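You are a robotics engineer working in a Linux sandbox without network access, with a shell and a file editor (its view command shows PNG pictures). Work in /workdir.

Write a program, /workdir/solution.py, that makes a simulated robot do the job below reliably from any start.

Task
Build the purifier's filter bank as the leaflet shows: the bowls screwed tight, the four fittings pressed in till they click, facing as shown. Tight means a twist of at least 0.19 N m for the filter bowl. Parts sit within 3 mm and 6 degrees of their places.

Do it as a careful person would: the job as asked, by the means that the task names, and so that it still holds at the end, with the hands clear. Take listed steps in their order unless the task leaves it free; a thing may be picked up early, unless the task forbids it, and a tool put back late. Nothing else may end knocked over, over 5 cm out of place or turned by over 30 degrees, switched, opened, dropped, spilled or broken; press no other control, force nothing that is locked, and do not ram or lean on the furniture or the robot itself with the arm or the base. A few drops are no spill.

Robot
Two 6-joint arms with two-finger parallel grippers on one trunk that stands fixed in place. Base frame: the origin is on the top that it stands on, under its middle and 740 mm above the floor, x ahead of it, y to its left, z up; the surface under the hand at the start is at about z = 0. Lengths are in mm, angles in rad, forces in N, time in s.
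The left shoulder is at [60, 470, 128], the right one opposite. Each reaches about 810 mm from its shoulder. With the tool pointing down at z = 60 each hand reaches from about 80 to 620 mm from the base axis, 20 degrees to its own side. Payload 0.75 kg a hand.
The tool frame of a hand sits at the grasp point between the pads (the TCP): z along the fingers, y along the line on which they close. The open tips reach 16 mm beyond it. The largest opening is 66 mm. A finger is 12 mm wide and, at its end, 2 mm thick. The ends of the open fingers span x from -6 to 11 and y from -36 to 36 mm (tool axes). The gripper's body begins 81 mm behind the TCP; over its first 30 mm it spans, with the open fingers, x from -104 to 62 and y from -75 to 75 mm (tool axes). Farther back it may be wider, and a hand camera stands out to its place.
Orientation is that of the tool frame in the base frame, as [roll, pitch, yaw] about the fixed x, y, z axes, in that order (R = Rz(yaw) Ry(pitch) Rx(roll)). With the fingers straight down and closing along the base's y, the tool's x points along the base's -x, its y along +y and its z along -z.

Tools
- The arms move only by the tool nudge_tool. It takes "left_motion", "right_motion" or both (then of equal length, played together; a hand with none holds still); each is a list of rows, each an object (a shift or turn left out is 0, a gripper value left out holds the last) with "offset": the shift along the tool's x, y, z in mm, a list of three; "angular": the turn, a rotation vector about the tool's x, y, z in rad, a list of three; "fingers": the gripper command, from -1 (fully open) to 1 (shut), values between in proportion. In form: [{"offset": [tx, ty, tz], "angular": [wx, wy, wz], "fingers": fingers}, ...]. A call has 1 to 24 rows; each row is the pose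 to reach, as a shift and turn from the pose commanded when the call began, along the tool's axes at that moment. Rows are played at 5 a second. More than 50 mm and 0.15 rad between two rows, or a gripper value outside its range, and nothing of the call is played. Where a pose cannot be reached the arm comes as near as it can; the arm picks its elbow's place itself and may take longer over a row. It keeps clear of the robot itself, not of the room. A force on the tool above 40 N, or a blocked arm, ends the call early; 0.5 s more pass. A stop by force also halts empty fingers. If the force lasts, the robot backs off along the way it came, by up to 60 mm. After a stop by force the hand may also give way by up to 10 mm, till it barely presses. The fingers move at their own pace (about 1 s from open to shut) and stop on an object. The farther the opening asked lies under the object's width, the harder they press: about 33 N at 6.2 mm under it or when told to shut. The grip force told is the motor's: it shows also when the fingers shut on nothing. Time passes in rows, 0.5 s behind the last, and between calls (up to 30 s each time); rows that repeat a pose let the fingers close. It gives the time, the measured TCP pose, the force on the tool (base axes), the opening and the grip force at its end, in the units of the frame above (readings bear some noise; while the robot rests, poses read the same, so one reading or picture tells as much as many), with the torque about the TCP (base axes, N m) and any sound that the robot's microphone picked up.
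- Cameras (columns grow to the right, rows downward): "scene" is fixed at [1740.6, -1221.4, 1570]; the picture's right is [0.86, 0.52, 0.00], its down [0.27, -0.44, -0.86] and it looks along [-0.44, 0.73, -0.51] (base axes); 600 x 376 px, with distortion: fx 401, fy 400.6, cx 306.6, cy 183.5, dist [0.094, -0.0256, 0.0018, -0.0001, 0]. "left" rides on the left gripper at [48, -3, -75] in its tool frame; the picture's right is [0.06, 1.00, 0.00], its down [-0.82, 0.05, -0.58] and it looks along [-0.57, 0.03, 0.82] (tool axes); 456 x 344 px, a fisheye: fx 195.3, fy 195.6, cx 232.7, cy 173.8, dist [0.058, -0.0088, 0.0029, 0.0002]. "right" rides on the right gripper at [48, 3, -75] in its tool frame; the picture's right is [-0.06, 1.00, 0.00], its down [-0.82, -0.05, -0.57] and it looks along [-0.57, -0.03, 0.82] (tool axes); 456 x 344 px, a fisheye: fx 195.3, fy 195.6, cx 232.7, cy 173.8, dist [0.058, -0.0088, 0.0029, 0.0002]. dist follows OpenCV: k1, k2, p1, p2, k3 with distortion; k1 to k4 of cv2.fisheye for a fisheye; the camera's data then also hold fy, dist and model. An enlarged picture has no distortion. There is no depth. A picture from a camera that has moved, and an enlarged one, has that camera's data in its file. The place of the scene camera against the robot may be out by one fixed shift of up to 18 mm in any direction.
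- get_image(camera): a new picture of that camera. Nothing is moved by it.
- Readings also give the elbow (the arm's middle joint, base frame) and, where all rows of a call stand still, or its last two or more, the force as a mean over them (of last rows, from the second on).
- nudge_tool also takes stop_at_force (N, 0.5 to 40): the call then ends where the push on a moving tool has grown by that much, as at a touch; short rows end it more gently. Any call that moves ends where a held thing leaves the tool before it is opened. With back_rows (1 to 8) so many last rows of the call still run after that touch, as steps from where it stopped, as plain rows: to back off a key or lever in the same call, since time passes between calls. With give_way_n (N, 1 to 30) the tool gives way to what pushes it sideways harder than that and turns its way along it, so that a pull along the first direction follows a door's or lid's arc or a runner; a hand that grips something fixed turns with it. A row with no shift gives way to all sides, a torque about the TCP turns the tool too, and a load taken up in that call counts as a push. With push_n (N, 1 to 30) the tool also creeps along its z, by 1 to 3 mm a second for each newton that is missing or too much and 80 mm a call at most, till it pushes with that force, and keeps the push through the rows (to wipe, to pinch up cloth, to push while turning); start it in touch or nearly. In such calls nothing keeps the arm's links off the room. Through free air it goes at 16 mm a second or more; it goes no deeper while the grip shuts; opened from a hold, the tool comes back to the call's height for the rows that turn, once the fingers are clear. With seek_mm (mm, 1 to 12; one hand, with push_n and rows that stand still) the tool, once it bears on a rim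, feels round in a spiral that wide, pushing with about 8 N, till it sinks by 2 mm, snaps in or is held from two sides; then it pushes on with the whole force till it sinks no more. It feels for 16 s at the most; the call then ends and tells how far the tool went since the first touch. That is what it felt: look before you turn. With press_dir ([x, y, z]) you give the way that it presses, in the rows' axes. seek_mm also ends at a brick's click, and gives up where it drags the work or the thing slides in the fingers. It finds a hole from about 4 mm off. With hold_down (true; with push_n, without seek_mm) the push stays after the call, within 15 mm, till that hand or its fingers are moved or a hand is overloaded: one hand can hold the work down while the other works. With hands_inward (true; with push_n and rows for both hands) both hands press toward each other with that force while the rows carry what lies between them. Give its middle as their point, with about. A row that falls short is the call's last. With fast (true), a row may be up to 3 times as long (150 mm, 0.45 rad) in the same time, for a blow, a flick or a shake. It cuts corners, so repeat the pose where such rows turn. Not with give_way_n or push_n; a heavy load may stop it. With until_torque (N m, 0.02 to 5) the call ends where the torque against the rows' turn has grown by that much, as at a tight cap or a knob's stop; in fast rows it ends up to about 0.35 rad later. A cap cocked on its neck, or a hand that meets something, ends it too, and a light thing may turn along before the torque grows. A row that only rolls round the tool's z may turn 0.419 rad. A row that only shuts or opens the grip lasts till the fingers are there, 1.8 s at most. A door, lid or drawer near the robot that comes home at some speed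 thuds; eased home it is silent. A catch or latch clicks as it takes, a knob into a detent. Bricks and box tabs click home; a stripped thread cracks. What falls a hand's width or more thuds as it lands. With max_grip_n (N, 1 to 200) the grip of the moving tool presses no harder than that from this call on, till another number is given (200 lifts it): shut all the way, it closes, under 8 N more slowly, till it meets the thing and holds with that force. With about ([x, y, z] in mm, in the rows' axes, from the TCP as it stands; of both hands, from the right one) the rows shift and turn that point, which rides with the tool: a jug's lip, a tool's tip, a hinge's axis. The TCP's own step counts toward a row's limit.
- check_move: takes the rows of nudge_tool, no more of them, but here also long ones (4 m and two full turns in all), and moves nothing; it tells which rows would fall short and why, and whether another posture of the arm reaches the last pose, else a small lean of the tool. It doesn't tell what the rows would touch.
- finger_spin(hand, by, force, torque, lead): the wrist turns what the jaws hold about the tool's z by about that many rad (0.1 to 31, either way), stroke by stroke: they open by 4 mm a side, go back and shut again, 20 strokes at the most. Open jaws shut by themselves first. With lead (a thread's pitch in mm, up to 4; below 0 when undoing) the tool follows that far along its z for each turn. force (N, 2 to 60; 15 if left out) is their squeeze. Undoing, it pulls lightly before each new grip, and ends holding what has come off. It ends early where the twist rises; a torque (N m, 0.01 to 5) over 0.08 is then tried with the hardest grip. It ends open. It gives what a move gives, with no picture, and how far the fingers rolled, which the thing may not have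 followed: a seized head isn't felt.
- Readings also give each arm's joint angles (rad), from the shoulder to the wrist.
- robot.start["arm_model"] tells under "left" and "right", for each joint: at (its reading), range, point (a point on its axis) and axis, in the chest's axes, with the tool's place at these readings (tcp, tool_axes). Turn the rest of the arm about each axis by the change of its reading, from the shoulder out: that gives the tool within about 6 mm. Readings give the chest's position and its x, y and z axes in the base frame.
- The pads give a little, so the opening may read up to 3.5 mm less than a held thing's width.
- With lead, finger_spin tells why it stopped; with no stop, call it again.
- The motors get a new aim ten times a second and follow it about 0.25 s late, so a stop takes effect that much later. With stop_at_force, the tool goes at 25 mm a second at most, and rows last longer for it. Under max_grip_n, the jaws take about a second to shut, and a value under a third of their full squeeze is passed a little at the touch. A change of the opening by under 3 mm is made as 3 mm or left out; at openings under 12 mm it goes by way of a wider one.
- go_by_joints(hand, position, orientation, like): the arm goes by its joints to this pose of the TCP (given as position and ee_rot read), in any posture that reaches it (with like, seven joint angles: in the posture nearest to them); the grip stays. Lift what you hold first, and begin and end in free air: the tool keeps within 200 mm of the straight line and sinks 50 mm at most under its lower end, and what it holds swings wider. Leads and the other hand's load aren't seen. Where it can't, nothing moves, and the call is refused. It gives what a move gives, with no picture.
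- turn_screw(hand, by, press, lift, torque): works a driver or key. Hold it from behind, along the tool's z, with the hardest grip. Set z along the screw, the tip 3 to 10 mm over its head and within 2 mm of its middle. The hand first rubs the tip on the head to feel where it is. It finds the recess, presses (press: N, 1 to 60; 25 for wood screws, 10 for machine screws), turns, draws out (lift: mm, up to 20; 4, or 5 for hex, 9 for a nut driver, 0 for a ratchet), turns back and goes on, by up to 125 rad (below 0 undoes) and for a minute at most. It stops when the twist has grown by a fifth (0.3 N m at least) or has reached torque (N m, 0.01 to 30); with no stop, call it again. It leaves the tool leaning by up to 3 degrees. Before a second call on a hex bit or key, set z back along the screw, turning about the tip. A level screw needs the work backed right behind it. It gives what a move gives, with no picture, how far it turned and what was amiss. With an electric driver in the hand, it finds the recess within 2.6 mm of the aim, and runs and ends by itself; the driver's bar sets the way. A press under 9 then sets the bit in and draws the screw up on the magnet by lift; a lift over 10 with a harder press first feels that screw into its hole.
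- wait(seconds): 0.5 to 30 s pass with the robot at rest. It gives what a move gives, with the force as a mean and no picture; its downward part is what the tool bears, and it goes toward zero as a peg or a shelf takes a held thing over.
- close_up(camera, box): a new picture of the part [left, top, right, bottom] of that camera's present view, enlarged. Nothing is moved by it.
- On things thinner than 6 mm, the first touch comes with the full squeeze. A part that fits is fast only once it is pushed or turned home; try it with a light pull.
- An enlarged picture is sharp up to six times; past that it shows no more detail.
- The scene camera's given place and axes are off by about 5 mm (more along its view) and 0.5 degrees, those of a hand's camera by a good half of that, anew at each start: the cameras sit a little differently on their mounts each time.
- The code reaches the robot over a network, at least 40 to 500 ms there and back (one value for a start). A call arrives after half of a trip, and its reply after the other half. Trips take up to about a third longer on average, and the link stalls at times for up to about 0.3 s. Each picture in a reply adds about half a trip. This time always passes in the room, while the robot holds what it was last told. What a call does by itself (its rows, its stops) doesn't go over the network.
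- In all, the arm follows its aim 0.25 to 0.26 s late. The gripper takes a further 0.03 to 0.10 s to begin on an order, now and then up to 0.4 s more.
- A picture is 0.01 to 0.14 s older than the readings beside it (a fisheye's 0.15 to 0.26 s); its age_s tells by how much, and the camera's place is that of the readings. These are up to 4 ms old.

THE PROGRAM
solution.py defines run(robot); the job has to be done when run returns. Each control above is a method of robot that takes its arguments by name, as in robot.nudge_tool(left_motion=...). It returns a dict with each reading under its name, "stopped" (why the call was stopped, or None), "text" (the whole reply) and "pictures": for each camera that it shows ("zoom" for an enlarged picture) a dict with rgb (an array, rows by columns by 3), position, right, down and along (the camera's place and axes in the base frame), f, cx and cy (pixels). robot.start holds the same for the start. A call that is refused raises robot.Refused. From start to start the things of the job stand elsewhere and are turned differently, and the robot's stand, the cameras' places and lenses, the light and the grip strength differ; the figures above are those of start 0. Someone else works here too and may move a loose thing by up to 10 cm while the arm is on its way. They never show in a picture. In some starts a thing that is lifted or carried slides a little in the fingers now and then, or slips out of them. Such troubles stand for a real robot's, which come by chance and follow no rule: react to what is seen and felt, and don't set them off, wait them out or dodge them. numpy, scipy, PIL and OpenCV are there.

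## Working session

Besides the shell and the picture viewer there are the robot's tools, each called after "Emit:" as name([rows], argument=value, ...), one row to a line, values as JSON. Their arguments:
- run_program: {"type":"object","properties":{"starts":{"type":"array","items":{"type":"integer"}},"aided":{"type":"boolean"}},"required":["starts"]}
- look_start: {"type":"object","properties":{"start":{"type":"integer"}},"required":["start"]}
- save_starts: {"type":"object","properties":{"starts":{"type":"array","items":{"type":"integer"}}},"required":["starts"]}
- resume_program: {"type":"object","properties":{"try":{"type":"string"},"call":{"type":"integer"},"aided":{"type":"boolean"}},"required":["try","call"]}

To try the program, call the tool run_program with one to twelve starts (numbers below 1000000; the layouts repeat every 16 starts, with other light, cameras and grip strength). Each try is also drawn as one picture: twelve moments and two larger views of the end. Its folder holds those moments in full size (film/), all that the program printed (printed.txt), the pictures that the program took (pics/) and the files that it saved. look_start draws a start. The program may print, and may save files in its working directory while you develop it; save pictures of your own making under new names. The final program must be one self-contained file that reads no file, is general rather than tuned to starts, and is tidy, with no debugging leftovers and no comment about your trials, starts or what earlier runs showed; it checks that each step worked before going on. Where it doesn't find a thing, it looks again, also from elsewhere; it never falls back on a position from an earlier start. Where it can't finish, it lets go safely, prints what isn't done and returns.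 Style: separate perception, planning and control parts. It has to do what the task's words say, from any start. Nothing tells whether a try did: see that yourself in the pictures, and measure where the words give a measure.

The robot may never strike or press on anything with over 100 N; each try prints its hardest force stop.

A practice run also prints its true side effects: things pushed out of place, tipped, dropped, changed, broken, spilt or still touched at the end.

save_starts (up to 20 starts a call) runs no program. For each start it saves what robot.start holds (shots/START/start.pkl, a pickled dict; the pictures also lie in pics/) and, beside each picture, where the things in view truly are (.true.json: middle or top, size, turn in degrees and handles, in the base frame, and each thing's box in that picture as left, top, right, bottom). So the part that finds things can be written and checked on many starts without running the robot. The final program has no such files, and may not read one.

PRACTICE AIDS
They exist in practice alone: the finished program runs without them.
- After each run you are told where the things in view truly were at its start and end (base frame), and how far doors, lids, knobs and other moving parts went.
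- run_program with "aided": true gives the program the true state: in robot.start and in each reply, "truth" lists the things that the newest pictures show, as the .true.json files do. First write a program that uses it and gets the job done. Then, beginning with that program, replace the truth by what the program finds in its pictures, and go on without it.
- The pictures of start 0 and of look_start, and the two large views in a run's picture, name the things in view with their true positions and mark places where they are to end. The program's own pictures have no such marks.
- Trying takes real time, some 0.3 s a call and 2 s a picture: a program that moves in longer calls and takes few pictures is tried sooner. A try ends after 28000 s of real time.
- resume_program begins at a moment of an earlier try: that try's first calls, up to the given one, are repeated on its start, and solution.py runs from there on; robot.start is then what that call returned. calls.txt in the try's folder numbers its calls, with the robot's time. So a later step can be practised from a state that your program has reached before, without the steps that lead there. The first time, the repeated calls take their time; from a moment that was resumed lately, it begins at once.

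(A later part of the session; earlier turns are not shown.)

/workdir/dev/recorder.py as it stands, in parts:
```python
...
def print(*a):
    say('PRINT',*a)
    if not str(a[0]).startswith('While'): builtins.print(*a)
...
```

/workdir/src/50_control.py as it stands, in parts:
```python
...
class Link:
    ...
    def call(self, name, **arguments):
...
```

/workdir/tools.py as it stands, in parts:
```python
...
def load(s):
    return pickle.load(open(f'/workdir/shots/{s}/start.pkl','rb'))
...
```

Emit:
run_program(starts=[144,145,146,147,149,150,151,153,155,157,158,159], aided=false)

```text
start 144: the program ran to its end; ended at 1655 s after 1289 calls; force stops 2, the hardest at 46 N; side effects: none; picture: runs/033_start144/film.png
truly, at the start (base frame, mm): filter head middle [419.0, -38.0, 24.0], turned 91.0 degrees; core tube middle [366.0, 185.0, 52.0], turned 92.0 degrees; rubber seal middle [446.0, 188.0, 9.0], turned 92.0 degrees; sediment cartridge middle [472.0, -255.0, 44.0], turned 90.0 degrees; end cap middle [550.0, -415.0, 11.0], turned 90.0 degrees; core tube middle [363.0, 265.0, 52.0], turned 92.0 degrees; rubber seal middle [443.0, 268.0, 9.0], turned 92.0 degrees; carbon cartridge middle [472.0, -415.0, 44.0], turned 90.0 degrees; end cap middle [550.0, -335.0, 11.0], turned 90.0 degrees; core tube middle [361.0, 345.0, 52.0], turned 92.0 degrees; rubber seal middle [441.0, 348.0, 9.0], turned 92.0 degrees; mineral cartridge middle [472.0, -335.0, 44.0], turned 90.0 degrees; end cap middle [550.0, -255.0, 11.0], turned 90.0 degrees; filter bowl middle [398.0, -527.0, 28.0], turned 58.0 degrees; filter bowl middle [385.0, -335.0, 60.0], turned 90.0 degrees; filter bowl middle [385.0, -255.0, 60.0], turned 90.0 degrees
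truly, at the end (base frame, mm): filter head middle [401.0, -40.0, 24.0], turned 86.0 degrees; core tube middle [378.0, -120.0, 73.0], turned -5.0 degrees; rubber seal middle [377.0, -120.0, 29.0], turned -6.0 degrees; sediment cartridge middle [379.0, -120.0, 73.0], turned 118.0 degrees; end cap middle [384.0, -38.0, 120.0], turned 126.0 degrees; core tube middle [383.0, -39.0, 73.0], turned 35.0 degrees; rubber seal middle [382.0, -38.0, 30.0], turned -22.0 degrees; carbon cartridge middle [383.0, -38.0, 74.0], turned 121.0 degrees; end cap middle [388.0, 43.0, 120.0], turned 165.0 degrees; core tube middle [388.0, 43.0, 73.0], turned 45.0 degrees; rubber seal middle [388.0, 43.0, 30.0], turned 45.0 degrees; mineral cartridge middle [387.0, 42.0, 74.0], turned 46.0 degrees; end cap middle [379.0, -121.0, 120.0], turned 133.0 degrees; filter bowl middle [378.0, -120.0, 81.0], turned 19.0 degrees; filter bowl middle [388.0, 43.0, 81.0], turned -83.0 degrees; filter bowl middle [383.0, -38.0, 81.0], turned -73.0 degrees
While fitting the rubber seal: stopped in row 5 (left hand): the held thing left the tool; the commanded pose is now the measured one.
While fitting the rubber seal: stopped in row 5 (left hand): the held thing left the tool; the commanded pose is now the measured one.
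While fitting the carbon cartridge: stopped in row 5 (right hand): the held thing left the tool; the commanded pose is now the measured one.
While fitting the end cap: the end cap is not where it should be.
The filter bank is built.
The bowls were tightened with 0.64 N m, 0.77 N m, 0.39 N m.

start 145: the program ran to its end; ended at 2411 s after 1794 calls; force stops 0; side effects: none; picture: runs/033_start145/film.png
truly, at the start (base frame, mm): filter head middle [511.0, 25.0, 24.0], turned 94.0 degrees; core tube middle [404.0, 249.0, 52.0], turned 89.0 degrees; rubber seal middle [484.0, 248.0, 9.0], turned 89.0 degrees; sediment cartridge middle [518.0, -207.0, 44.0], turned 89.0 degrees; end cap middle [594.0, -368.0, 11.0], turned 89.0 degrees; core tube middle [406.0, 329.0, 52.0], turned 89.0 degrees; rubber seal middle [486.0, 328.0, 9.0], turned 89.0 degrees; carbon cartridge middle [516.0, -367.0, 44.0], turned 89.0 degrees; end cap middle [595.0, -288.0, 11.0], turned 89.0 degrees; core tube middle [408.0, 409.0, 52.0], turned 89.0 degrees; rubber seal middle [488.0, 408.0, 9.0], turned 89.0 degrees; mineral cartridge middle [517.0, -287.0, 44.0], turned 89.0 degrees; end cap middle [596.0, -208.0, 11.0], turned 89.0 degrees; filter bowl middle [542.0, -488.0, 28.0], turned 48.0 degrees; filter bowl middle [430.0, -286.0, 60.0], turned 89.0 degrees; filter bowl middle [431.0, -206.0, 60.0], turned 89.0 degrees
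truly, at the end (base frame, mm): filter head middle [407.0, 19.0, 24.0], turned 88.0 degrees; core tube middle [387.0, -61.0, 73.0], turned -1.0 degrees; sediment cartridge middle [386.0, -62.0, 73.0], turned 89.0 degrees; end cap middle [387.0, -60.0, 120.0], turned 112.0 degrees; core tube middle [392.0, 102.0, 73.0], turned 51.0 degrees; carbon cartridge middle [388.0, 19.0, 74.0], turned 129.0 degrees; end cap middle [389.0, 20.0, 120.0], turned 136.0 degrees; core tube middle [389.0, 20.0, 73.0], turned 38.0 degrees; rubber seal middle [388.0, 19.0, 30.0], turned 38.0 degrees; mineral cartridge middle [391.0, 102.0, 74.0], turned 66.0 degrees; end cap middle [391.0, 103.0, 120.0], turned 87.0 degrees; filter bowl middle [287.0, -262.0, 56.0], turned -42.0 degrees; filter bowl middle [389.0, 20.0, 81.0], turned -35.0 degrees; filter bowl middle [391.0, 102.0, 81.0], turned -13.0 degrees; inlet elbow middle [449.0, -112.0, 46.0], turned 103.0 degrees; outlet elbow middle [564.0, 299.0, 25.0], turned 89.0 degrees
While fitting the rubber seal: the rubber seal is not where it should be.
While fitting the filter bowl: the filter bowl does not go onto its seat.
While fitting the filter bowl: the filter bowl does not go onto its seat.
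While fitting the filter bowl: the filter bowl does not go onto its seat.
While fitting the filter bowl: the filter bowl does not go onto its seat.
While fitting the filter bowl: the filter bowl does not go onto its seat.
While fitting the filter bowl: the filter bowl does not go onto its seat.
While fitting the filter bowl: the filter bowl does not go onto its seat.
While fitting the filter bowl: the filter bowl does not go onto its seat.
While fitting the filter bowl: the filter bowl does not go onto its seat.
While fitting the filter bowl: the filter bowl does not go onto its seat.
While fitting the filter bowl: the filter bowl does not go onto its seat.
While fitting the filter bowl: the filter bowl does not go onto its seat.
While fitting the filter bowl: the filter bowl does not go onto its seat.
While fitting the filter bowl: the filter bowl does not go onto its seat.
While fitting the filter bowl: the filter bowl does not go onto its seat.
While fitting the filter bowl: the filter bowl does not go onto its seat.
While fitting the filter bowl: the filter bowl does not go onto its seat.
Giving up: fitting the filter bowl does not work out.
Not done: filter bowl (socket 1), blue inlet elbow (port 1), yellow outlet elbow (port 4), pressure gauge (port 2), red stopper (port 3).
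The bowls were tightened with 0.83 N m, 0.54 N m.

start 146: the program ran to its end; ended at 1516 s after 1140 calls; force stops 0; side effects: none; picture: runs/033_start146/film.png
truly, at the start (base frame, mm): filter head middle [524.0, 23.0, 24.0], turned 89.0 degrees; core tube middle [409.0, 269.0, 52.0], turned 83.0 degrees; rubber seal middle [489.0, 259.0, 9.0], turned 83.0 degrees; sediment cartridge middle [522.0, -205.0, 44.0], turned 90.0 degrees; end cap middle [600.0, -365.0, 11.0], turned 90.0 degrees; core tube middle [419.0, 349.0, 52.0], turned 83.0 degrees; rubber seal middle [498.0, 339.0, 9.0], turned 83.0 degrees; carbon cartridge middle [522.0, -365.0, 44.0], turned 90.0 degrees; end cap middle [600.0, -285.0, 11.0], turned 90.0 degrees; core tube middle [429.0, 428.0, 52.0], turned 83.0 degrees; rubber seal middle [508.0, 418.0, 9.0], turned 83.0 degrees; mineral cartridge middle [522.0, -285.0, 44.0], turned 90.0 degrees; end cap middle [600.0, -205.0, 11.0], turned 90.0 degrees; filter bowl middle [435.0, -365.0, 60.0], turned 90.0 degrees; filter bowl middle [435.0, -285.0, 60.0], turned 90.0 degrees; filter bowl middle [435.0, -205.0, 60.0], turned 90.0 degrees
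truly, at the end (base frame, mm): filter head middle [518.0, 31.0, 24.0], turned 89.0 degrees; core tube middle [499.0, -51.0, 73.0], turned 31.0 degrees; sediment cartridge middle [499.0, -50.0, 74.0], turned 121.0 degrees; end cap middle [499.0, -51.0, 120.0], turned 129.0 degrees; core tube middle [500.0, 31.0, 73.0], turned 44.0 degrees; carbon cartridge middle [500.0, 32.0, 74.0], turned 48.0 degrees; end cap middle [500.0, 32.0, 120.0], turned 129.0 degrees; core tube middle [501.0, 113.0, 73.0], turned 38.0 degrees; mineral cartridge middle [502.0, 114.0, 74.0], turned 40.0 degrees; end cap middle [502.0, 113.0, 120.0], turned 89.0 degrees; filter bowl middle [500.0, 31.0, 81.0], turned -95.0 degrees; filter bowl middle [499.0, -51.0, 81.0], turned -71.0 degrees; filter bowl middle [501.0, 113.0, 81.0], turned -27.0 degrees; inlet elbow middle [561.0, -100.0, 45.0], turned 89.0 degrees; outlet elbow middle [565.0, 161.0, 45.0], turned 89.0 degrees; pressure gauge middle [562.0, -11.0, 57.0], turned 88.0 degrees
The filter bank is built.
The bowls were tightened with 0.69 N m, 0.62 N m, 0.48 N m.

start 147: the program ran to its end; ended at 1840 s after 1224 calls; force stops 1, the hardest at 43 N; side effects: none; picture: runs/033_start147/film.png
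truly, at the start (base frame, mm): filter head middle [461.0, -33.0, 24.0], turned 89.0 degrees; core tube middle [417.0, 189.0, 52.0], turned 90.0 degrees; rubber seal middle [497.0, 189.0, 9.0], turned 90.0 degrees; sediment cartridge middle [522.0, -255.0, 44.0], turned 90.0 degrees; end cap middle [600.0, -415.0, 11.0], turned 90.0 degrees; core tube middle [417.0, 269.0, 52.0], turned 90.0 degrees; rubber seal middle [497.0, 269.0, 9.0], turned 90.0 degrees; carbon cartridge middle [522.0, -415.0, 44.0], turned 90.0 degrees; end cap middle [600.0, -335.0, 11.0], turned 90.0 degrees; core tube middle [416.0, 349.0, 52.0], turned 90.0 degrees; rubber seal middle [496.0, 349.0, 9.0], turned 90.0 degrees; mineral cartridge middle [522.0, -335.0, 44.0], turned 90.0 degrees; end cap middle [600.0, -255.0, 11.0], turned 90.0 degrees; filter bowl middle [442.0, -431.0, 60.0], turned 49.0 degrees; filter bowl middle [435.0, -335.0, 60.0], turned 90.0 degrees; filter bowl middle [435.0, -255.0, 60.0], turned 90.0 degrees
truly, at the end (base frame, mm): filter head middle [457.0, -34.0, 24.0], turned 89.0 degrees; rubber seal middle [437.0, -116.0, 29.0], turned 104.0 degrees; sediment cartridge middle [439.0, -115.0, 73.0], turned 121.0 degrees; end cap middle [439.0, -33.0, 120.0], turned 123.0 degrees; core tube middle [439.0, -33.0, 73.0], turned 57.0 degrees; carbon cartridge middle [439.0, -32.0, 74.0], turned 127.0 degrees; end cap middle [438.0, -116.0, 120.0], turned 123.0 degrees; core tube middle [440.0, 48.0, 73.0], turned 63.0 degrees; mineral cartridge middle [440.0, 49.0, 74.0], turned 28.0 degrees; end cap middle [440.0, 48.0, 120.0], turned 98.0 degrees; filter bowl middle [438.0, -115.0, 81.0], turned -141.0 degrees; filter bowl middle [439.0, -33.0, 81.0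], turned -61.0 degrees; filter bowl middle [440.0, 49.0, 81.0], turned -116.0 degrees; inlet elbow middle [500.0, -165.0, 45.0], turned 89.0 degrees; outlet elbow middle [504.0, 97.0, 45.0], turned 90.0 degrees; pressure gauge middle [502.0, -75.0, 57.0], turned 89.0 degrees
While fitting the filter bowl: the filter bowl is not where it should be.
The filter bank is built.
The bowls were tightened with 0.40 N m, 0.74 N m, 0.50 N m.

start 149: the program ran to its end; ended at 2034 s after 1161 calls; force stops 0; side effects: none; picture: runs/033_start149/film.png
truly, at the start (base frame, mm): filter head middle [461.0, -27.0, 24.0], turned 101.0 degrees; core tube middle [435.0, 218.0, 52.0], turned 86.0 degrees; rubber seal middle [515.0, 212.0, 9.0], turned 86.0 degrees; sediment cartridge middle [522.0, -255.0, 44.0], turned 90.0 degrees; end cap middle [600.0, -415.0, 11.0], turned 90.0 degrees; core tube middle [441.0, 298.0, 52.0], turned 86.0 degrees; rubber seal middle [521.0, 292.0, 9.0], turned 86.0 degrees; carbon cartridge middle [522.0, -415.0, 44.0], turned 90.0 degrees; end cap middle [600.0, -335.0, 11.0], turned 90.0 degrees; core tube middle [447.0, 378.0, 52.0], turned 86.0 degrees; rubber seal middle [527.0, 372.0, 9.0], turned 86.0 degrees; mineral cartridge middle [522.0, -335.0, 44.0], turned 90.0 degrees; end cap middle [600.0, -255.0, 11.0], turned 90.0 degrees; filter bowl middle [452.0, -431.0, 60.0], turned -104.0 degrees; filter bowl middle [435.0, -335.0, 60.0], turned 90.0 degrees; filter bowl middle [435.0, -255.0, 60.0], turned 90.0 degrees
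truly, at the end (base frame, mm): filter head middle [458.0, -28.0, 24.0], turned 100.0 degrees; core tube middle [455.0, -112.0, 73.0], turned -5.0 degrees; rubber seal middle [454.0, -112.0, 30.0], turned 24.0 degrees; sediment cartridge middle [456.0, -112.0, 74.0], turned 132.0 degrees; end cap middle [456.0, -112.0, 120.0], turned 139.0 degrees; core tube middle [441.0, -31.0, 73.0], turned 64.0 degrees; rubber seal middle [441.0, -32.0, 30.0], turned 35.0 degrees; carbon cartridge middle [442.0, -32.0, 74.0], turned 138.0 degrees; end cap middle [441.0, -31.0, 120.0], turned 139.0 degrees; core tube middle [427.0, 49.0, 73.0], turned 52.0 degrees; rubber seal middle [426.0, 50.0, 30.0], turned 72.0 degrees; mineral cartridge middle [427.0, 50.0, 74.0], turned 40.0 degrees; end cap middle [427.0, 50.0, 120.0], turned 110.0 degrees; filter bowl middle [455.0, -112.0, 81.0], turned 129.0 degrees; filter bowl middle [441.0, -31.0, 81.0], turned -65.0 degrees; filter bowl middle [427.0, 49.0, 81.0], turned -10.0 degrees
The filter bank is built.
The bowls were tightened with 0.39 N m, 0.72 N m, 0.73 N m.

start 150: the program ran to its end; ended at 1578 s after 1209 calls; force stops 0; side effects: none; picture: runs/033_start150/film.png
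truly, at the start (base frame, mm): filter head middle [485.0, 16.0, 24.0], turned 84.0 degrees; core tube middle [424.0, 267.0, 52.0], turned 83.0 degrees; rubber seal middle [503.0, 257.0, 9.0], turned 83.0 degrees; sediment cartridge middle [505.0, -220.0, 44.0], turned 91.0 degrees; end cap middle [585.0, -379.0, 11.0], turned 91.0 degrees; core tube middle [433.0, 346.0, 52.0], turned 83.0 degrees; carbon cartridge middle [507.0, -380.0, 44.0], turned 91.0 degrees; end cap middle [584.0, -299.0, 11.0], turned 91.0 degrees; core tube middle [443.0, 426.0, 52.0], turned 83.0 degrees; mineral cartridge middle [506.0, -300.0, 44.0], turned 91.0 degrees; end cap middle [582.0, -219.0, 11.0], turned 91.0 degrees; filter bowl middle [421.0, -382.0, 60.0], turned 91.0 degrees; filter bowl middle [419.0, -302.0, 60.0], turned 91.0 degrees; filter bowl middle [418.0, -222.0, 60.0], turned 91.0 degrees; inlet elbow middle [607.0, 403.0, 25.0], turned 83.0 degrees; outlet elbow middle [594.0, 299.0, 25.0], turned 83.0 degrees
truly, at the end (base frame, mm): filter head middle [480.0, 15.0, 24.0], turned 82.0 degrees; core tube middle [451.0, -63.0, 73.0], turned 10.0 degrees; rubber seal middle [451.0, -63.0, 30.0], turned 0.0 degrees; sediment cartridge middle [451.0, -63.0, 74.0], turned 114.0 degrees; end cap middle [451.0, -63.0, 120.0], turned 122.0 degrees; core tube middle [462.0, 18.0, 73.0], turned 49.0 degrees; rubber seal middle [473.0, 100.0, 30.0], turned 50.0 degrees; carbon cartridge middle [461.0, 19.0, 74.0], turned 42.0 degrees; end cap middle [462.0, 18.0, 120.0], turned 132.0 degrees; core tube middle [473.0, 99.0, 73.0], turned 51.0 degrees; mineral cartridge middle [473.0, 100.0, 74.0], turned 33.0 degrees; end cap middle [472.0, 100.0, 120.0], turned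 83.0 degrees; filter bowl middle [451.0, -64.0, 81.0], turned -29.0 degrees; filter bowl middle [462.0, 18.0, 81.0], turned -52.0 degrees; filter bowl middle [473.0, 99.0, 81.0], turned -29.0 degrees; inlet elbow middle [507.0, -120.0, 45.0], turned 82.0 degrees
While fitting the filter bowl: the filter bowl is not where it should be.
The filter bank is built.
The bowls were tightened with 1.00 N m, 0.41 N m, 0.38 N m.

start 151: the program ran to its end; ended at 1647 s after 1157 calls; force stops 0; side effects: none; picture: runs/033_start151/film.png
truly, at the start (base frame, mm): filter head middle [501.0, 13.0, 24.0], turned 95.0 degrees; core tube middle [440.0, 251.0, 52.0], turned 92.0 degrees; rubber seal middle [520.0, 254.0, 9.0], turned 92.0 degrees; sediment cartridge middle [522.0, -205.0, 44.0], turned 90.0 degrees; end cap middle [600.0, -365.0, 11.0], turned 90.0 degrees; core tube middle [437.0, 331.0, 52.0], turned 92.0 degrees; carbon cartridge middle [522.0, -365.0, 44.0], turned 90.0 degrees; end cap middle [600.0, -285.0, 11.0], turned 90.0 degrees; core tube middle [433.0, 410.0, 52.0], turned 92.0 degrees; rubber seal middle [513.0, 414.0, 9.0], turned 92.0 degrees; mineral cartridge middle [522.0, -285.0, 44.0], turned 90.0 degrees; end cap middle [600.0, -205.0, 11.0], turned 90.0 degrees; filter bowl middle [378.0, -523.0, 28.0], turned -110.0 degrees; filter bowl middle [435.0, -285.0, 60.0], turned 90.0 degrees; filter bowl middle [435.0, -205.0, 60.0], turned 90.0 degrees; pressure gauge middle [600.0, 368.0, 37.0], turned 92.0 degrees
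truly, at the end (base frame, mm): filter head middle [496.0, 11.0, 24.0], turned 94.0 degrees; rubber seal middle [485.0, -72.0, 29.0], turned 91.0 degrees; sediment cartridge middle [486.0, -72.0, 73.0], turned 124.0 degrees; end cap middle [485.0, -72.0, 120.0], turned 133.0 degrees; core tube middle [478.0, 10.0, 73.0], turned 56.0 degrees; carbon cartridge middle [479.0, 10.0, 74.0], turned 124.0 degrees; end cap middle [479.0, 10.0, 121.0], turned 123.0 degrees; core tube middle [472.0, 92.0, 73.0], turned 54.0 degrees; rubber seal middle [471.0, 92.0, 30.0], turned 54.0 degrees; mineral cartridge middle [472.0, 92.0, 74.0], turned 52.0 degrees; end cap middle [472.0, 92.0, 120.0], turned 83.0 degrees; filter bowl middle [485.0, -72.0, 81.0], turned -46.0 degrees; filter bowl middle [472.0, 92.0, 81.0], turned -96.0 degrees; filter bowl middle [478.0, 10.0, 81.0], turned -87.0 degrees; inlet elbow middle [551.0, -116.0, 45.0], turned 93.0 degrees; outlet elbow middle [531.0, 145.0, 45.0], turned 94.0 degrees
The filter bank is built.
The bowls were tightened with 0.57 N m, 0.49 N m, 0.40 N m.

start 153: the program ran to its end; ended at 1802 s after 1256 calls; force stops 0; side effects: none; picture: runs/033_start153/film.png
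truly, at the start (base frame, mm): filter head middle [534.0, 19.0, 24.0], turned 94.0 degrees; core tube middle [454.0, 252.0, 52.0], turned 93.0 degrees; sediment cartridge middle [522.0, -205.0, 44.0], turned 90.0 degrees; end cap middle [600.0, -365.0, 11.0], turned 90.0 degrees; core tube middle [450.0, 332.0, 52.0], turned 93.0 degrees; carbon cartridge middle [522.0, -365.0, 44.0], turned 90.0 degrees; end cap middle [600.0, -285.0, 11.0], turned 90.0 degrees; core tube middle [447.0, 412.0, 52.0], turned 93.0 degrees; mineral cartridge middle [522.0, -285.0, 44.0], turned 90.0 degrees; end cap middle [600.0, -205.0, 11.0], turned 90.0 degrees; filter bowl middle [482.0, -506.0, 28.0], turned -176.0 degrees; filter bowl middle [435.0, -285.0, 60.0], turned 90.0 degrees; filter bowl middle [435.0, -205.0, 60.0], turned 90.0 degrees; outlet elbow middle [616.0, 312.0, 25.0], turned 93.0 degrees; pressure gauge middle [614.0, 369.0, 37.0], turned 93.0 degrees; flush stopper middle [619.0, 251.0, 21.0], turned 93.0 degrees
truly, at the end (base frame, mm): filter head middle [530.0, 14.0, 24.0], turned 93.0 degrees; core tube middle [517.0, -70.0, 73.0], turned 103.0 degrees; sediment cartridge middle [518.0, -69.0, 74.0], turned 123.0 degrees; end cap middle [517.0, -69.0, 120.0], turned 132.0 degrees; core tube middle [507.0, 95.0, 73.0], turned 59.0 degrees; carbon cartridge middle [511.0, 13.0, 74.0], turned 123.0 degrees; end cap middle [511.0, 13.0, 120.0], turned 125.0 degrees; rubber seal middle [507.0, 95.0, 30.0], turned 59.0 degrees; mineral cartridge middle [507.0, 95.0, 74.0], turned 74.0 degrees; end cap middle [507.0, 95.0, 120.0], turned 104.0 degrees; filter bowl middle [517.0, -69.0, 81.0], turned 124.0 degrees; filter bowl middle [512.0, 13.0,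 81.0], turned -85.0 degrees; filter bowl middle [507.0, 94.0, 81.0], turned -6.0 degrees; inlet elbow middle [582.0, -114.0, 45.0], turned 93.0 degrees; outlet elbow middle [567.0, 147.0, 45.0], turned 94.0 degrees; pressure gauge middle [577.0, -25.0, 57.0], turned 92.0 degrees
The filter bank is built.
The bowls were tightened with 0.63 N m, 0.46 N m, 0.79 N m.

start 155: the program ran to its end; ended at 1541 s after 1157 calls; force stops 0; side effects: none; picture: runs/033_start155/film.png
truly, at the start (base frame, mm): filter head middle [454.0, 20.0, 24.0], turned 88.0 degrees; core tube middle [364.0, 262.0, 52.0], turned 85.0 degrees; rubber seal middle [443.0, 255.0, 9.0], turned 85.0 degrees; sediment cartridge middle [472.0, -205.0, 44.0], turned 90.0 degrees; end cap middle [550.0, -365.0, 11.0], turned 90.0 degrees; core tube middle [370.0, 341.0, 52.0], turned 85.0 degrees; rubber seal middle [450.0, 335.0, 9.0], turned 85.0 degrees; carbon cartridge middle [472.0, -365.0, 44.0], turned 90.0 degrees; end cap middle [550.0, -285.0, 11.0], turned 90.0 degrees; core tube middle [376.0, 421.0, 52.0], turned 85.0 degrees; rubber seal middle [456.0, 415.0, 9.0], turned 85.0 degrees; mineral cartridge middle [472.0, -285.0, 44.0], turned 90.0 degrees; end cap middle [550.0, -205.0, 11.0], turned 90.0 degrees; filter bowl middle [425.0, -488.0, 28.0], turned -179.0 degrees; filter bowl middle [385.0, -285.0, 60.0], turned 90.0 degrees; filter bowl middle [385.0, -205.0, 60.0], turned 90.0 degrees
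truly, at the end (base frame, mm): filter head middle [447.0, 26.0, 24.0], turned 88.0 degrees; core tube middle [426.0, -56.0, 73.0], turned 102.0 degrees; sediment cartridge middle [426.0, -56.0, 74.0], turned 118.0 degrees; end cap middle [426.0, -55.0, 121.0], turned 127.0 degrees; core tube middle [432.0, 109.0, 73.0], turned 48.0 degrees; rubber seal middle [428.0, 26.0, 30.0], turned 42.0 degrees; carbon cartridge middle [429.0, 26.0, 74.0], turned 158.0 degrees; end cap middle [429.0, 26.0, 120.0], turned 138.0 degrees; core tube middle [429.0, 26.0, 73.0], turned 42.0 degrees; rubber seal middle [431.0, 108.0, 30.0], turned 48.0 degrees; mineral cartridge middle [432.0, 109.0, 74.0], turned 45.0 degrees; end cap middle [431.0, 109.0, 120.0], turned 78.0 degrees; filter bowl middle [426.0, -56.0, 81.0], turned 131.0 degrees; filter bowl middle [429.0, 26.0, 81.0], turned -43.0 degrees; filter bowl middle [432.0, 108.0, 81.0], turned -10.0 degrees; inlet elbow middle [487.0, -107.0, 45.0], turned 88.0 degrees
The filter bank is built.
The bowls were tightened with 0.83 N m, 0.40 N m, 0.81 N m.

start 157: the program ran to its end; ended at 1757 s after 1297 calls; force stops 0; side effects: none; picture: runs/033_start157/film.png
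truly, at the start (base frame, mm): filter head middle [513.0, 20.0, 24.0], turned 80.0 degrees; core tube middle [439.0, 260.0, 52.0], turned 85.0 degrees; rubber seal middle [519.0, 253.0, 9.0], turned 85.0 degrees; sediment cartridge middle [522.0, -205.0, 44.0], turned 90.0 degrees; end cap middle [600.0, -365.0, 11.0], turned 90.0 degrees; core tube middle [446.0, 340.0, 52.0], turned 85.0 degrees; rubber seal middle [526.0, 333.0, 9.0], turned 85.0 degrees; carbon cartridge middle [522.0, -365.0, 44.0], turned 90.0 degrees; end cap middle [600.0, -285.0, 11.0], turned 90.0 degrees; core tube middle [454.0, 420.0, 52.0], turned 85.0 degrees; rubber seal middle [533.0, 412.0, 9.0], turned 85.0 degrees; mineral cartridge middle [522.0, -285.0, 44.0], turned 90.0 degrees; end cap middle [600.0, -205.0, 11.0], turned 90.0 degrees; filter bowl middle [458.0, -458.0, 28.0], turned 179.0 degrees; filter bowl middle [435.0, -285.0, 60.0], turned 90.0 degrees; filter bowl middle [435.0, -205.0, 60.0], turned 90.0 degrees
truly, at the end (base frame, mm): filter head middle [506.0, 28.0, 24.0], turned 80.0 degrees; rubber seal middle [475.0, -49.0, 29.0], turned 78.0 degrees; sediment cartridge middle [476.0, -49.0, 73.0], turned 102.0 degrees; end cap middle [475.0, -50.0, 120.0], turned 121.0 degrees; rubber seal middle [488.0, 33.0, 30.0], turned 71.0 degrees; carbon cartridge middle [489.0, 32.0, 74.0], turned -148.0 degrees; end cap middle [488.0, 32.0, 120.0], turned 102.0 degrees; core tube middle [502.0, 112.0, 73.0], turned 50.0 degrees; mineral cartridge middle [503.0, 112.0, 74.0], turned 43.0 degrees; end cap middle [503.0, 112.0, 120.0], turned 102.0 degrees; filter bowl middle [474.0, -49.0, 81.0], turned 109.0 degrees; filter bowl middle [488.0, 32.0, 81.0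], turned -52.0 degrees; filter bowl middle [502.0, 112.0, 81.0], turned -68.0 degrees; inlet elbow middle [528.0, -108.0, 45.0], turned 80.0 degrees; outlet elbow middle [572.0, 150.0, 45.0], turned 81.0 degrees; pressure gauge middle [543.0, -20.0, 57.0], turned 80.0 degrees
While fitting the rubber seal: stopped in row 5 (left hand): the held thing left the tool; the commanded pose is now the measured one.
While fitting the carbon cartridge: the right hand has met something.
While fitting the filter bowl: the filter bowl is not where it should be.
While sliding the head: the filter head is not where it was.
The filter bank is built.
The bowls were tightened with 0.94 N m, 0.54 N m, 1.03 N m.

start 158: the program ran to its end; ended at 1806 s after 1212 calls; force stops 1, the hardest at 40 N; side effects: none; picture: runs/033_start158/film.png
truly, at the start (base frame, mm): filter head middle [404.0, -28.0, 24.0], turned 92.0 degrees; core tube middle [359.0, 208.0, 52.0], turned 89.0 degrees; rubber seal middle [439.0, 206.0, 9.0], turned 89.0 degrees; sediment cartridge middle [472.0, -255.0, 44.0], turned 90.0 degrees; end cap middle [550.0, -415.0, 11.0], turned 90.0 degrees; core tube middle [360.0, 288.0, 52.0], turned 89.0 degrees; rubber seal middle [440.0, 286.0, 9.0], turned 89.0 degrees; carbon cartridge middle [472.0, -415.0, 44.0], turned 90.0 degrees; end cap middle [550.0, -335.0, 11.0], turned 90.0 degrees; core tube middle [361.0, 368.0, 52.0], turned 89.0 degrees; rubber seal middle [441.0, 366.0, 9.0], turned 89.0 degrees; mineral cartridge middle [472.0, -335.0, 44.0], turned 90.0 degrees; end cap middle [550.0, -255.0, 11.0], turned 90.0 degrees; filter bowl middle [425.0, -516.0, 28.0], turned -29.0 degrees; filter bowl middle [385.0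, -335.0, 60.0], turned 90.0 degrees; filter bowl middle [385.0, -255.0, 60.0], turned 90.0 degrees
truly, at the end (base frame, mm): filter head middle [391.0, -38.0, 24.0], turned 86.0 degrees; core tube middle [367.0, -115.0, 74.0], turned -4.0 degrees; rubber seal middle [367.0, -118.0, 30.0], turned 160.0 degrees; sediment cartridge middle [367.0, -115.0, 75.0], turned 116.0 degrees; end cap middle [373.0, -36.0, 120.0], turned 124.0 degrees; core tube middle [373.0, -37.0, 73.0], turned 49.0 degrees; rubber seal middle [373.0, -37.0, 30.0], turned 103.0 degrees; carbon cartridge middle [373.0, -36.0, 74.0], turned 105.0 degrees; end cap middle [367.0, -111.0, 121.0], turned 120.0 degrees; core tube middle [378.0, 45.0, 73.0], turned 47.0 degrees; rubber seal middle [377.0, 46.0, 30.0], turned 48.0 degrees; mineral cartridge middle [378.0, 45.0, 74.0], turned 44.0 degrees; end cap middle [378.0, 46.0, 120.0], turned 85.0 degrees; filter bowl middle [368.0, -111.0, 92.0], turned -129.0 degrees; filter bowl middle [378.0, 45.0, 81.0], turned -95.0 degrees; filter bowl middle [373.0, -37.0, 81.0], turned -79.0 degrees
While fitting the pressure gauge: the filter head is not where it was.
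While fitting the rubber seal: the filter head is not where it was.
While fitting the rubber seal: the filter head is not where it was.
While fitting the rubber seal: the filter head is not where it was.
While fitting the rubber seal: the filter head is not where it was.
While fitting the rubber seal: the filter head is not where it was.
While fitting the filter bowl: the filter bowl is not where it should be.
While fitting the filter bowl: the filter bowl does not go onto its seat.
While fitting the filter bowl: the right hand has met something.
While fitting the filter bowl: the right hand has met something.
While fitting the filter bowl: the right hand has met something.
While fitting the filter bowl: the right hand has met something.
While fitting the filter bowl: the right hand has met something.
While fitting the filter bowl: the right hand has met something.
While fitting the filter bowl: the right hand has met something.
While fitting the filter bowl: the right hand has met something.
While fitting the filter bowl: the right hand has met something.
While fitting the filter bowl: the right hand has met something.
While fitting the filter bowl: the right hand has met something.
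While fitting the filter bowl: the right hand has met something.
While fitting the filter bowl: the right hand has met something.
Giving up: fitting the filter bowl does not work out.
Not done: filter bowl (socket 1), blue inlet elbow (port 1), yellow outlet elbow (port 4), pressure gauge (port 2), red stopper (port 3).
The bowls were tightened with 0.71 N m, 0.74 N m.

start 159: the program ran to its end; ended at 2033 s after 1243 calls; force stops 2, the hardest at 49 N; side effects: none; picture: runs/033_start159/film.png
truly, at the start (base frame, mm): filter head middle [443.0, 27.0, 24.0], turned 93.0 degrees; core tube middle [440.0, 261.0, 52.0], turned 93.0 degrees; sediment cartridge middle [511.0, -227.0, 44.0], turned 92.0 degrees; end cap middle [593.0, -384.0, 11.0], turned 92.0 degrees; core tube middle [435.0, 341.0, 52.0], turned 93.0 degrees; carbon cartridge middle [515.0, -387.0, 44.0], turned 92.0 degrees; end cap middle [591.0, -304.0, 11.0], turned 92.0 degrees; core tube middle [430.0, 420.0, 52.0], turned 93.0 degrees; mineral cartridge middle [513.0, -307.0, 44.0], turned 92.0 degrees; end cap middle [589.0, -224.0, 11.0], turned 92.0 degrees; filter bowl middle [447.0, -482.0, 28.0], turned -135.0 degrees; filter bowl middle [426.0, -309.0, 60.0], turned 92.0 degrees; filter bowl middle [424.0, -229.0, 60.0], turned 92.0 degrees; outlet elbow middle [601.0, 323.0, 25.0], turned 93.0 degrees; pressure gauge middle [598.0, 380.0, 37.0], turned 93.0 degrees; flush stopper middle [605.0, 262.0, 21.0], turned 93.0 degrees
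truly, at the end (base frame, mm): filter head middle [438.0, 31.0, 24.0], turned 94.0 degrees; core tube middle [426.0, -52.0, 73.0], turned 29.0 degrees; sediment cartridge middle [426.0, -52.0, 73.0], turned 124.0 degrees; end cap middle [421.0, 30.0, 120.0], turned 144.0 degrees; core tube middle [420.0, 31.0, 73.0], turned 78.0 degrees; rubber seal middle [414.0, 111.0, 30.0], turned 62.0 degrees; carbon cartridge middle [421.0, 31.0, 74.0], turned 115.0 degrees; end cap middle [414.0, 112.0, 120.0], turned 95.0 degrees; core tube middle [414.0, 111.0, 73.0], turned 63.0 degrees; mineral cartridge middle [415.0, 111.0, 74.0], turned 75.0 degrees; end cap middle [426.0, -53.0, 120.0], turned 112.0 degrees; filter bowl middle [426.0, -52.0, 81.0], turned 114.0 degrees; filter bowl middle [420.0, 30.0, 81.0], turned -86.0 degrees; filter bowl middle [415.0, 112.0, 81.0], turned -9.0 degrees; inlet elbow middle [492.0, -96.0, 45.0], turned 94.0 degrees; outlet elbow middle [474.0, 165.0, 45.0], turned 94.0 degrees
While fitting the end cap: the end cap is not where it should be.
The filter bank is built.
The bowls were tightened with 0.71 N m, 0.38 N m, 0.57 N m.
```

```bash
cd /workdir; cp solution.py dev/final_033.py; cp -r src src_run033; for s in 145 158; do ls runs/033_start$s | tr '\n' ' '; ls runs/033_start$s/pics | wc -l; tail -2 runs/033_start$s/calls.txt; done; f=$(ls runs/033_start145/pics/*zoom.json | head -1); cat $f | tr -d ' \n' | cut -c1-600; echo; awk '{print $4}' runs/033_start145/calls.txt | sort | uniq -c; grep -v "nudge_tool$\|close_up$" runs/033_start145/calls.txt | head
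```

```text
calls.txt film film.png pics printed.txt solution.py 850
1793 2405.1 s nudge_tool
1794 2411.0 s nudge_tool
calls.txt film film.png pics printed.txt solution.py 624
1211 1804.7 s nudge_tool
1212 1805.8 s nudge_tool
{"position":[305.5,45.6,301.4],"right":[0.1216,0.9881,-0.094],"down":[0.5566,0.0105,0.8307],"along":[0.8218,-0.1534,-0.5487],"f":203.9,"cx":224.6,"cy":369.1,"age_s":0.196}

    422 close_up
      2 go_by_joints
   1370 nudge_tool
1 1.6 s go_by_joints
2 3.2 s go_by_joints
```

```bash
cd /workdir; cat > dev/mp.py <<'E'
"""mp.py RUNDIR cols scale call...: mosaic of the program's own pictures"""
import sys,cv2,numpy as np,glob,re
d,cols,sc=sys.argv[1],int(sys.argv[2]),float(sys.argv[3]); ims=[]
for c in sys.argv[4:]:
    im=cv2.imread(glob.glob(f'/workdir/runs/{d}/pics/{int(c):03d}_zoom.png')[0]); s=sc*400/max(im.shape[:2]); im=cv2.resize(im,None,fx=s,fy=s,interpolation=cv2.INTER_AREA)
    t=np.zeros((int(400*sc)+1,int(400*sc)+1,3),np.uint8); t[:im.shape[0],:im.shape[1]]=im; cv2.putText(t,c,(4,16),0,.55,(0,255,255),2); ims.append(t)
while len(ims)%cols: ims.append(0*ims[0])
cv2.imwrite('/workdir/view/a.png',np.vstack([np.hstack(ims[i:i+cols]) for i in range(0,len(ims),cols)]))
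E
python3 - <<'E'
import glob,json,re
for s,a,b in((145,960,1130),(158,960,1212)):
    out=[]
    for f in sorted(glob.glob(f'/workdir/runs/033_start{s}/pics/*_zoom.json'),key=lambda f:int(f.split('/')[-1].split('_')[0])):
        n=int(f.split('/')[-1].split('_')[0]); j=json.load(open(f))
        if a<=n<=b: out.append(f"{n}:{','.join(str(round(x)) for x in j['position'])}")
    print(s,' '.join(out))
E
```

```text
145 966:323,22,196 976:323,21,194 985:322,20,194 994:322,18,194 1003:324,19,192 1012:323,18,191 1035:324,19,192 1043:324,35,190 1045:326,41,190 1047:328,44,190 1051:314,49,244 1052:314,49,244 1055:545,-446,156 1057:543,-457,140 1062:538,-469,142 1065:442,-139,214 1066:442,-139,214 1069:441,-139,213 1070:441,-139,213 1077:442,-140,201 1078:442,-140,201 1087:444,-139,199 1088:444,-139,199 1093:442,-138,129 1104:444,-140,127 1115:444,-139,125 1125:444,-139,126
158 965:410,-90,192 976:407,-90,189 987:407,-90,191 996:405,-90,191 1016:406,-91,187 1034:337,-88,189 1036:333,-84,189 1038:328,-81,189 1040:323,-77,188 1044:313,-87,241 1045:313,-87,242 1048:490,-551,163 1050:362,-458,269 1051:362,-458,268 1053:302,-479,295 1055:329,-430,291 1057:308,-520,295 1059:271,-512,330 1061:309,-410,332 1064:304,-438,259 1066:279,-485,265 1069:521,-549,69 1071:500,-544,57 1076:476,-539,73 1080:379,-126,320 1081:379,-126,320 1083:379,-125,317 1084:379,-125,317 1090:380,-123,304 1091:380,-123,305 1100:381,-126,230 1112:380,-126,228 1121:379,-126,234 1131:380,-124,231 1141:378,-124,321 1142:378,-124,321 1144:380,-124,316 1145:380,-124,316 1152:381,-125,303 1153:381,-125,303 1160:380,-125,231 1170:378,-126,234 1180:381,-125,232 1189:379,-126,232 1197:406,-151,262 1198:406,-151,262 1202:411,-128,266 1208:409,-127,264
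```

```bash
cd /workdir; python3 dev/mp.py 033_start145 4 0.95 1062 1065 1069 1070 1077 1087 1093 1104; cp view/a.png view/b.png;  python3 dev/mp.py 033_start158 4 0.95 1076 1080 1083 1084 1091 1100 1141 1208
```

```text
(no output)
```

View /workdir/view/b.png

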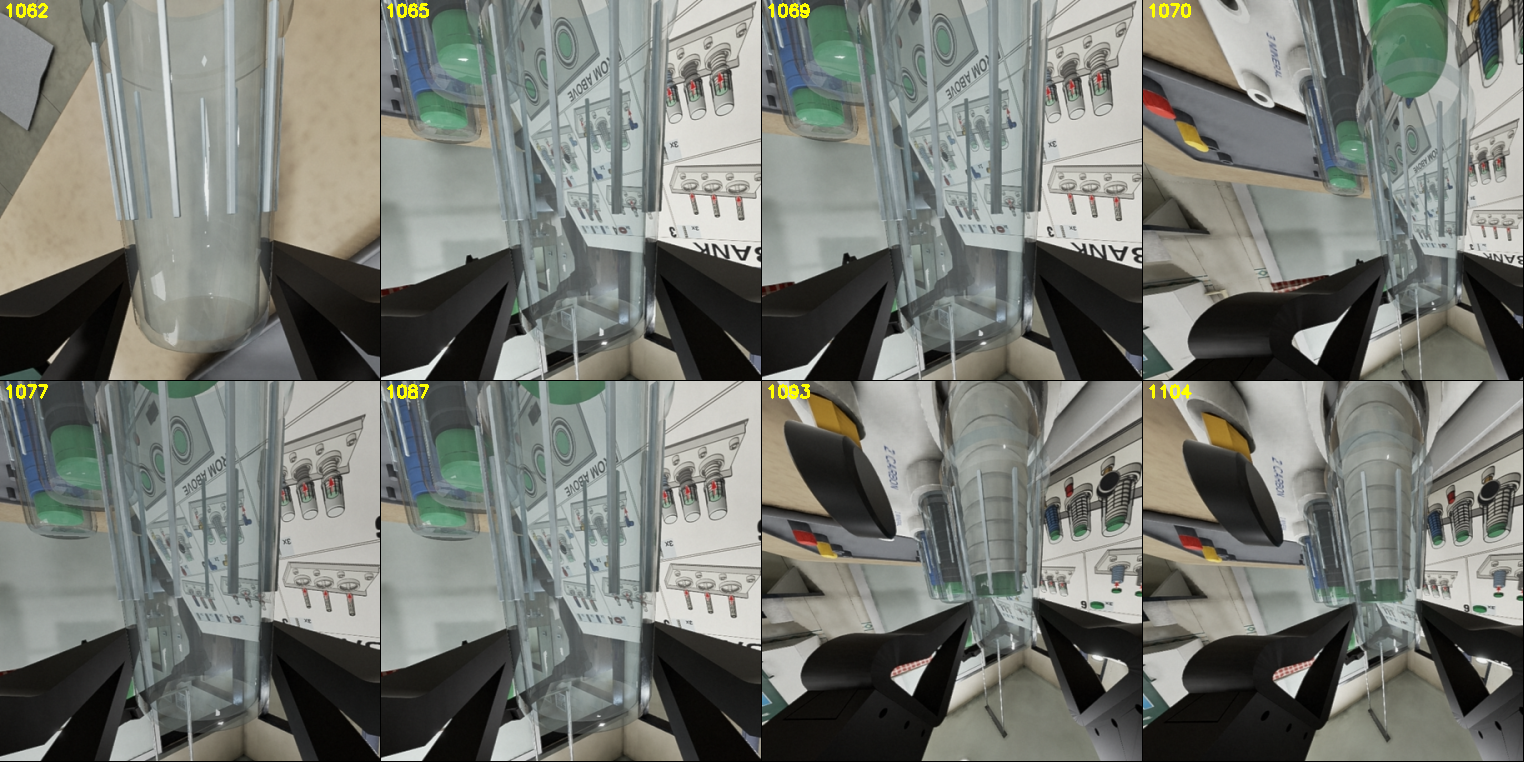

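View /workdir/view/a.png

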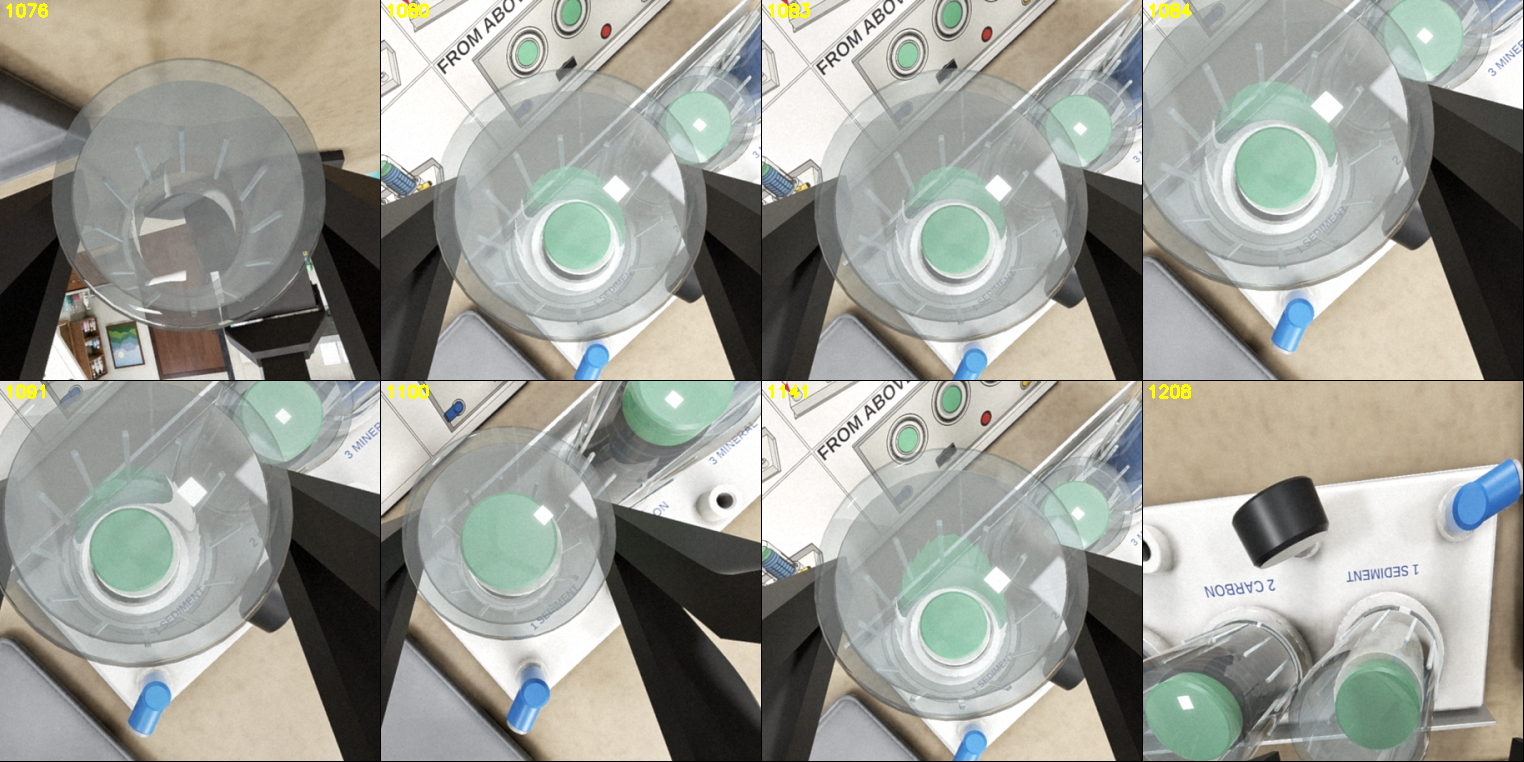

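```bash
cd /workdir; awk '$1>=1076{printf "%s%s ", ($4=="close_up"?"[":"") $1 ":" int($2), ($4=="close_up"?"]":"")}' runs/033_start158/calls.txt; echo; cat runs/033_start158/printed.txt | uniq -c; echo; awk '$1>=1770{printf "%s%s ", ($4=="close_up"?"[":"") $1 ":" int($2), ($4=="close_up"?"]":"")}' runs/033_start145/calls.txt
```

```text
1076:1596 1077:1599 1078:1600 1079:1603 1080:1604 [1081:1605] [1082:1605] 1083:1607 [1084:1607] [1085:1608] 1086:1609 1087:1610 1088:1612 1089:1615 1090:1617 1091:1619 [1092:1619] [1093:1620] 1094:1621 1095:1622 1096:1623 1097:1624 1098:1626 1099:1628 [1100:1628] 1101:1629 1102:1631 1103:1632 1104:1635 1105:1638 1106:1640 1107:1642 1108:1643 [1109:1643] 1110:1645 1111:1646 1112:1647 1113:1648 1114:1651 1115:1654 1116:1657 1117:1658 1118:1659 [1119:1659] 1120:1661 1121:1662 1122:1663 1123:1666 1124:1669 1125:1672 1126:1673 1127:1674 [1128:1674] 1129:1676 1130:1677 1131:1678 1132:1679 1133:1681 1134:1682 1135:1684 [1136:1684] [1137:1685] 1138:1691 1139:1697 1140:1698 [1141:1698] 1142:1700 1143:1701 1144:1703 1145:1705 1146:1707 [1147:1707] 1148:1709 1149:1710 1150:1711 1151:1714 1152:1715 [1153:1715] 1154:1717 1155:1719 1156:1721 1157:1723 [1158:1723] 1159:1724 1160:1726 1161:1728 1162:1730 [1163:1730] 1164:1732 1165:1733 1166:1735 1167:1737 1168:1738 [1169:1738] 1170:1740 1171:1741 1172:1743 1173:1745 1174:1747 [1175:1747] 1176:1749 1177:1750 1178:1752 1179:1754 [1180:1754] 1181:1756 1182:1757 1183:1759 1184:1761 1185:1762 [1186:1763] 1187:1764 1188:1765 1189:1767 1190:1769 1191:1771 [1192:1771] 1193:1773 1194:1775 1195:1777 1196:1778 [1197:1779] 1198:1780 1199:1782 1200:1784 1201:1786 [1202:1786] 1203:1787 1204:1789 1205:1791 1206:1793 [1207:1793] 1208:1795 1209:1797 1210:1799 1211:1804 1212:1805 
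      1 While fitting the pressure gauge: the filter head is not where it was.
      5 While fitting the rubber seal: the filter head is not where it was.
      1 While fitting the filter bowl: the filter bowl is not where it should be.
      1 While fitting the filter bowl: the filter bowl does not go onto its seat.
     13 While fitting the filter bowl: the right hand has met something.
      1 Giving up: fitting the filter bowl does not work out.
      1 Not done: filter bowl (socket 1), blue inlet elbow (port 1), yellow outlet elbow (port 4), pressure gauge (port 2), red stopper (port 3).
      1 The bowls were tightened with 0.71 N m, 0.74 N m.

[1770:2367] 1771:2369 1772:2370 1773:2371 1774:2373 1775:2376 1776:2379 1777:2380 1778:2381 [1779:2381] [1780:2382] 1781:2383 1782:2384 1783:2385 1784:2388 1785:2390 1786:2393 1787:2394 1788:2395 1789:2399 1790:2401 1791:2402 1792:2403 1793:2405 1794:2411 
```

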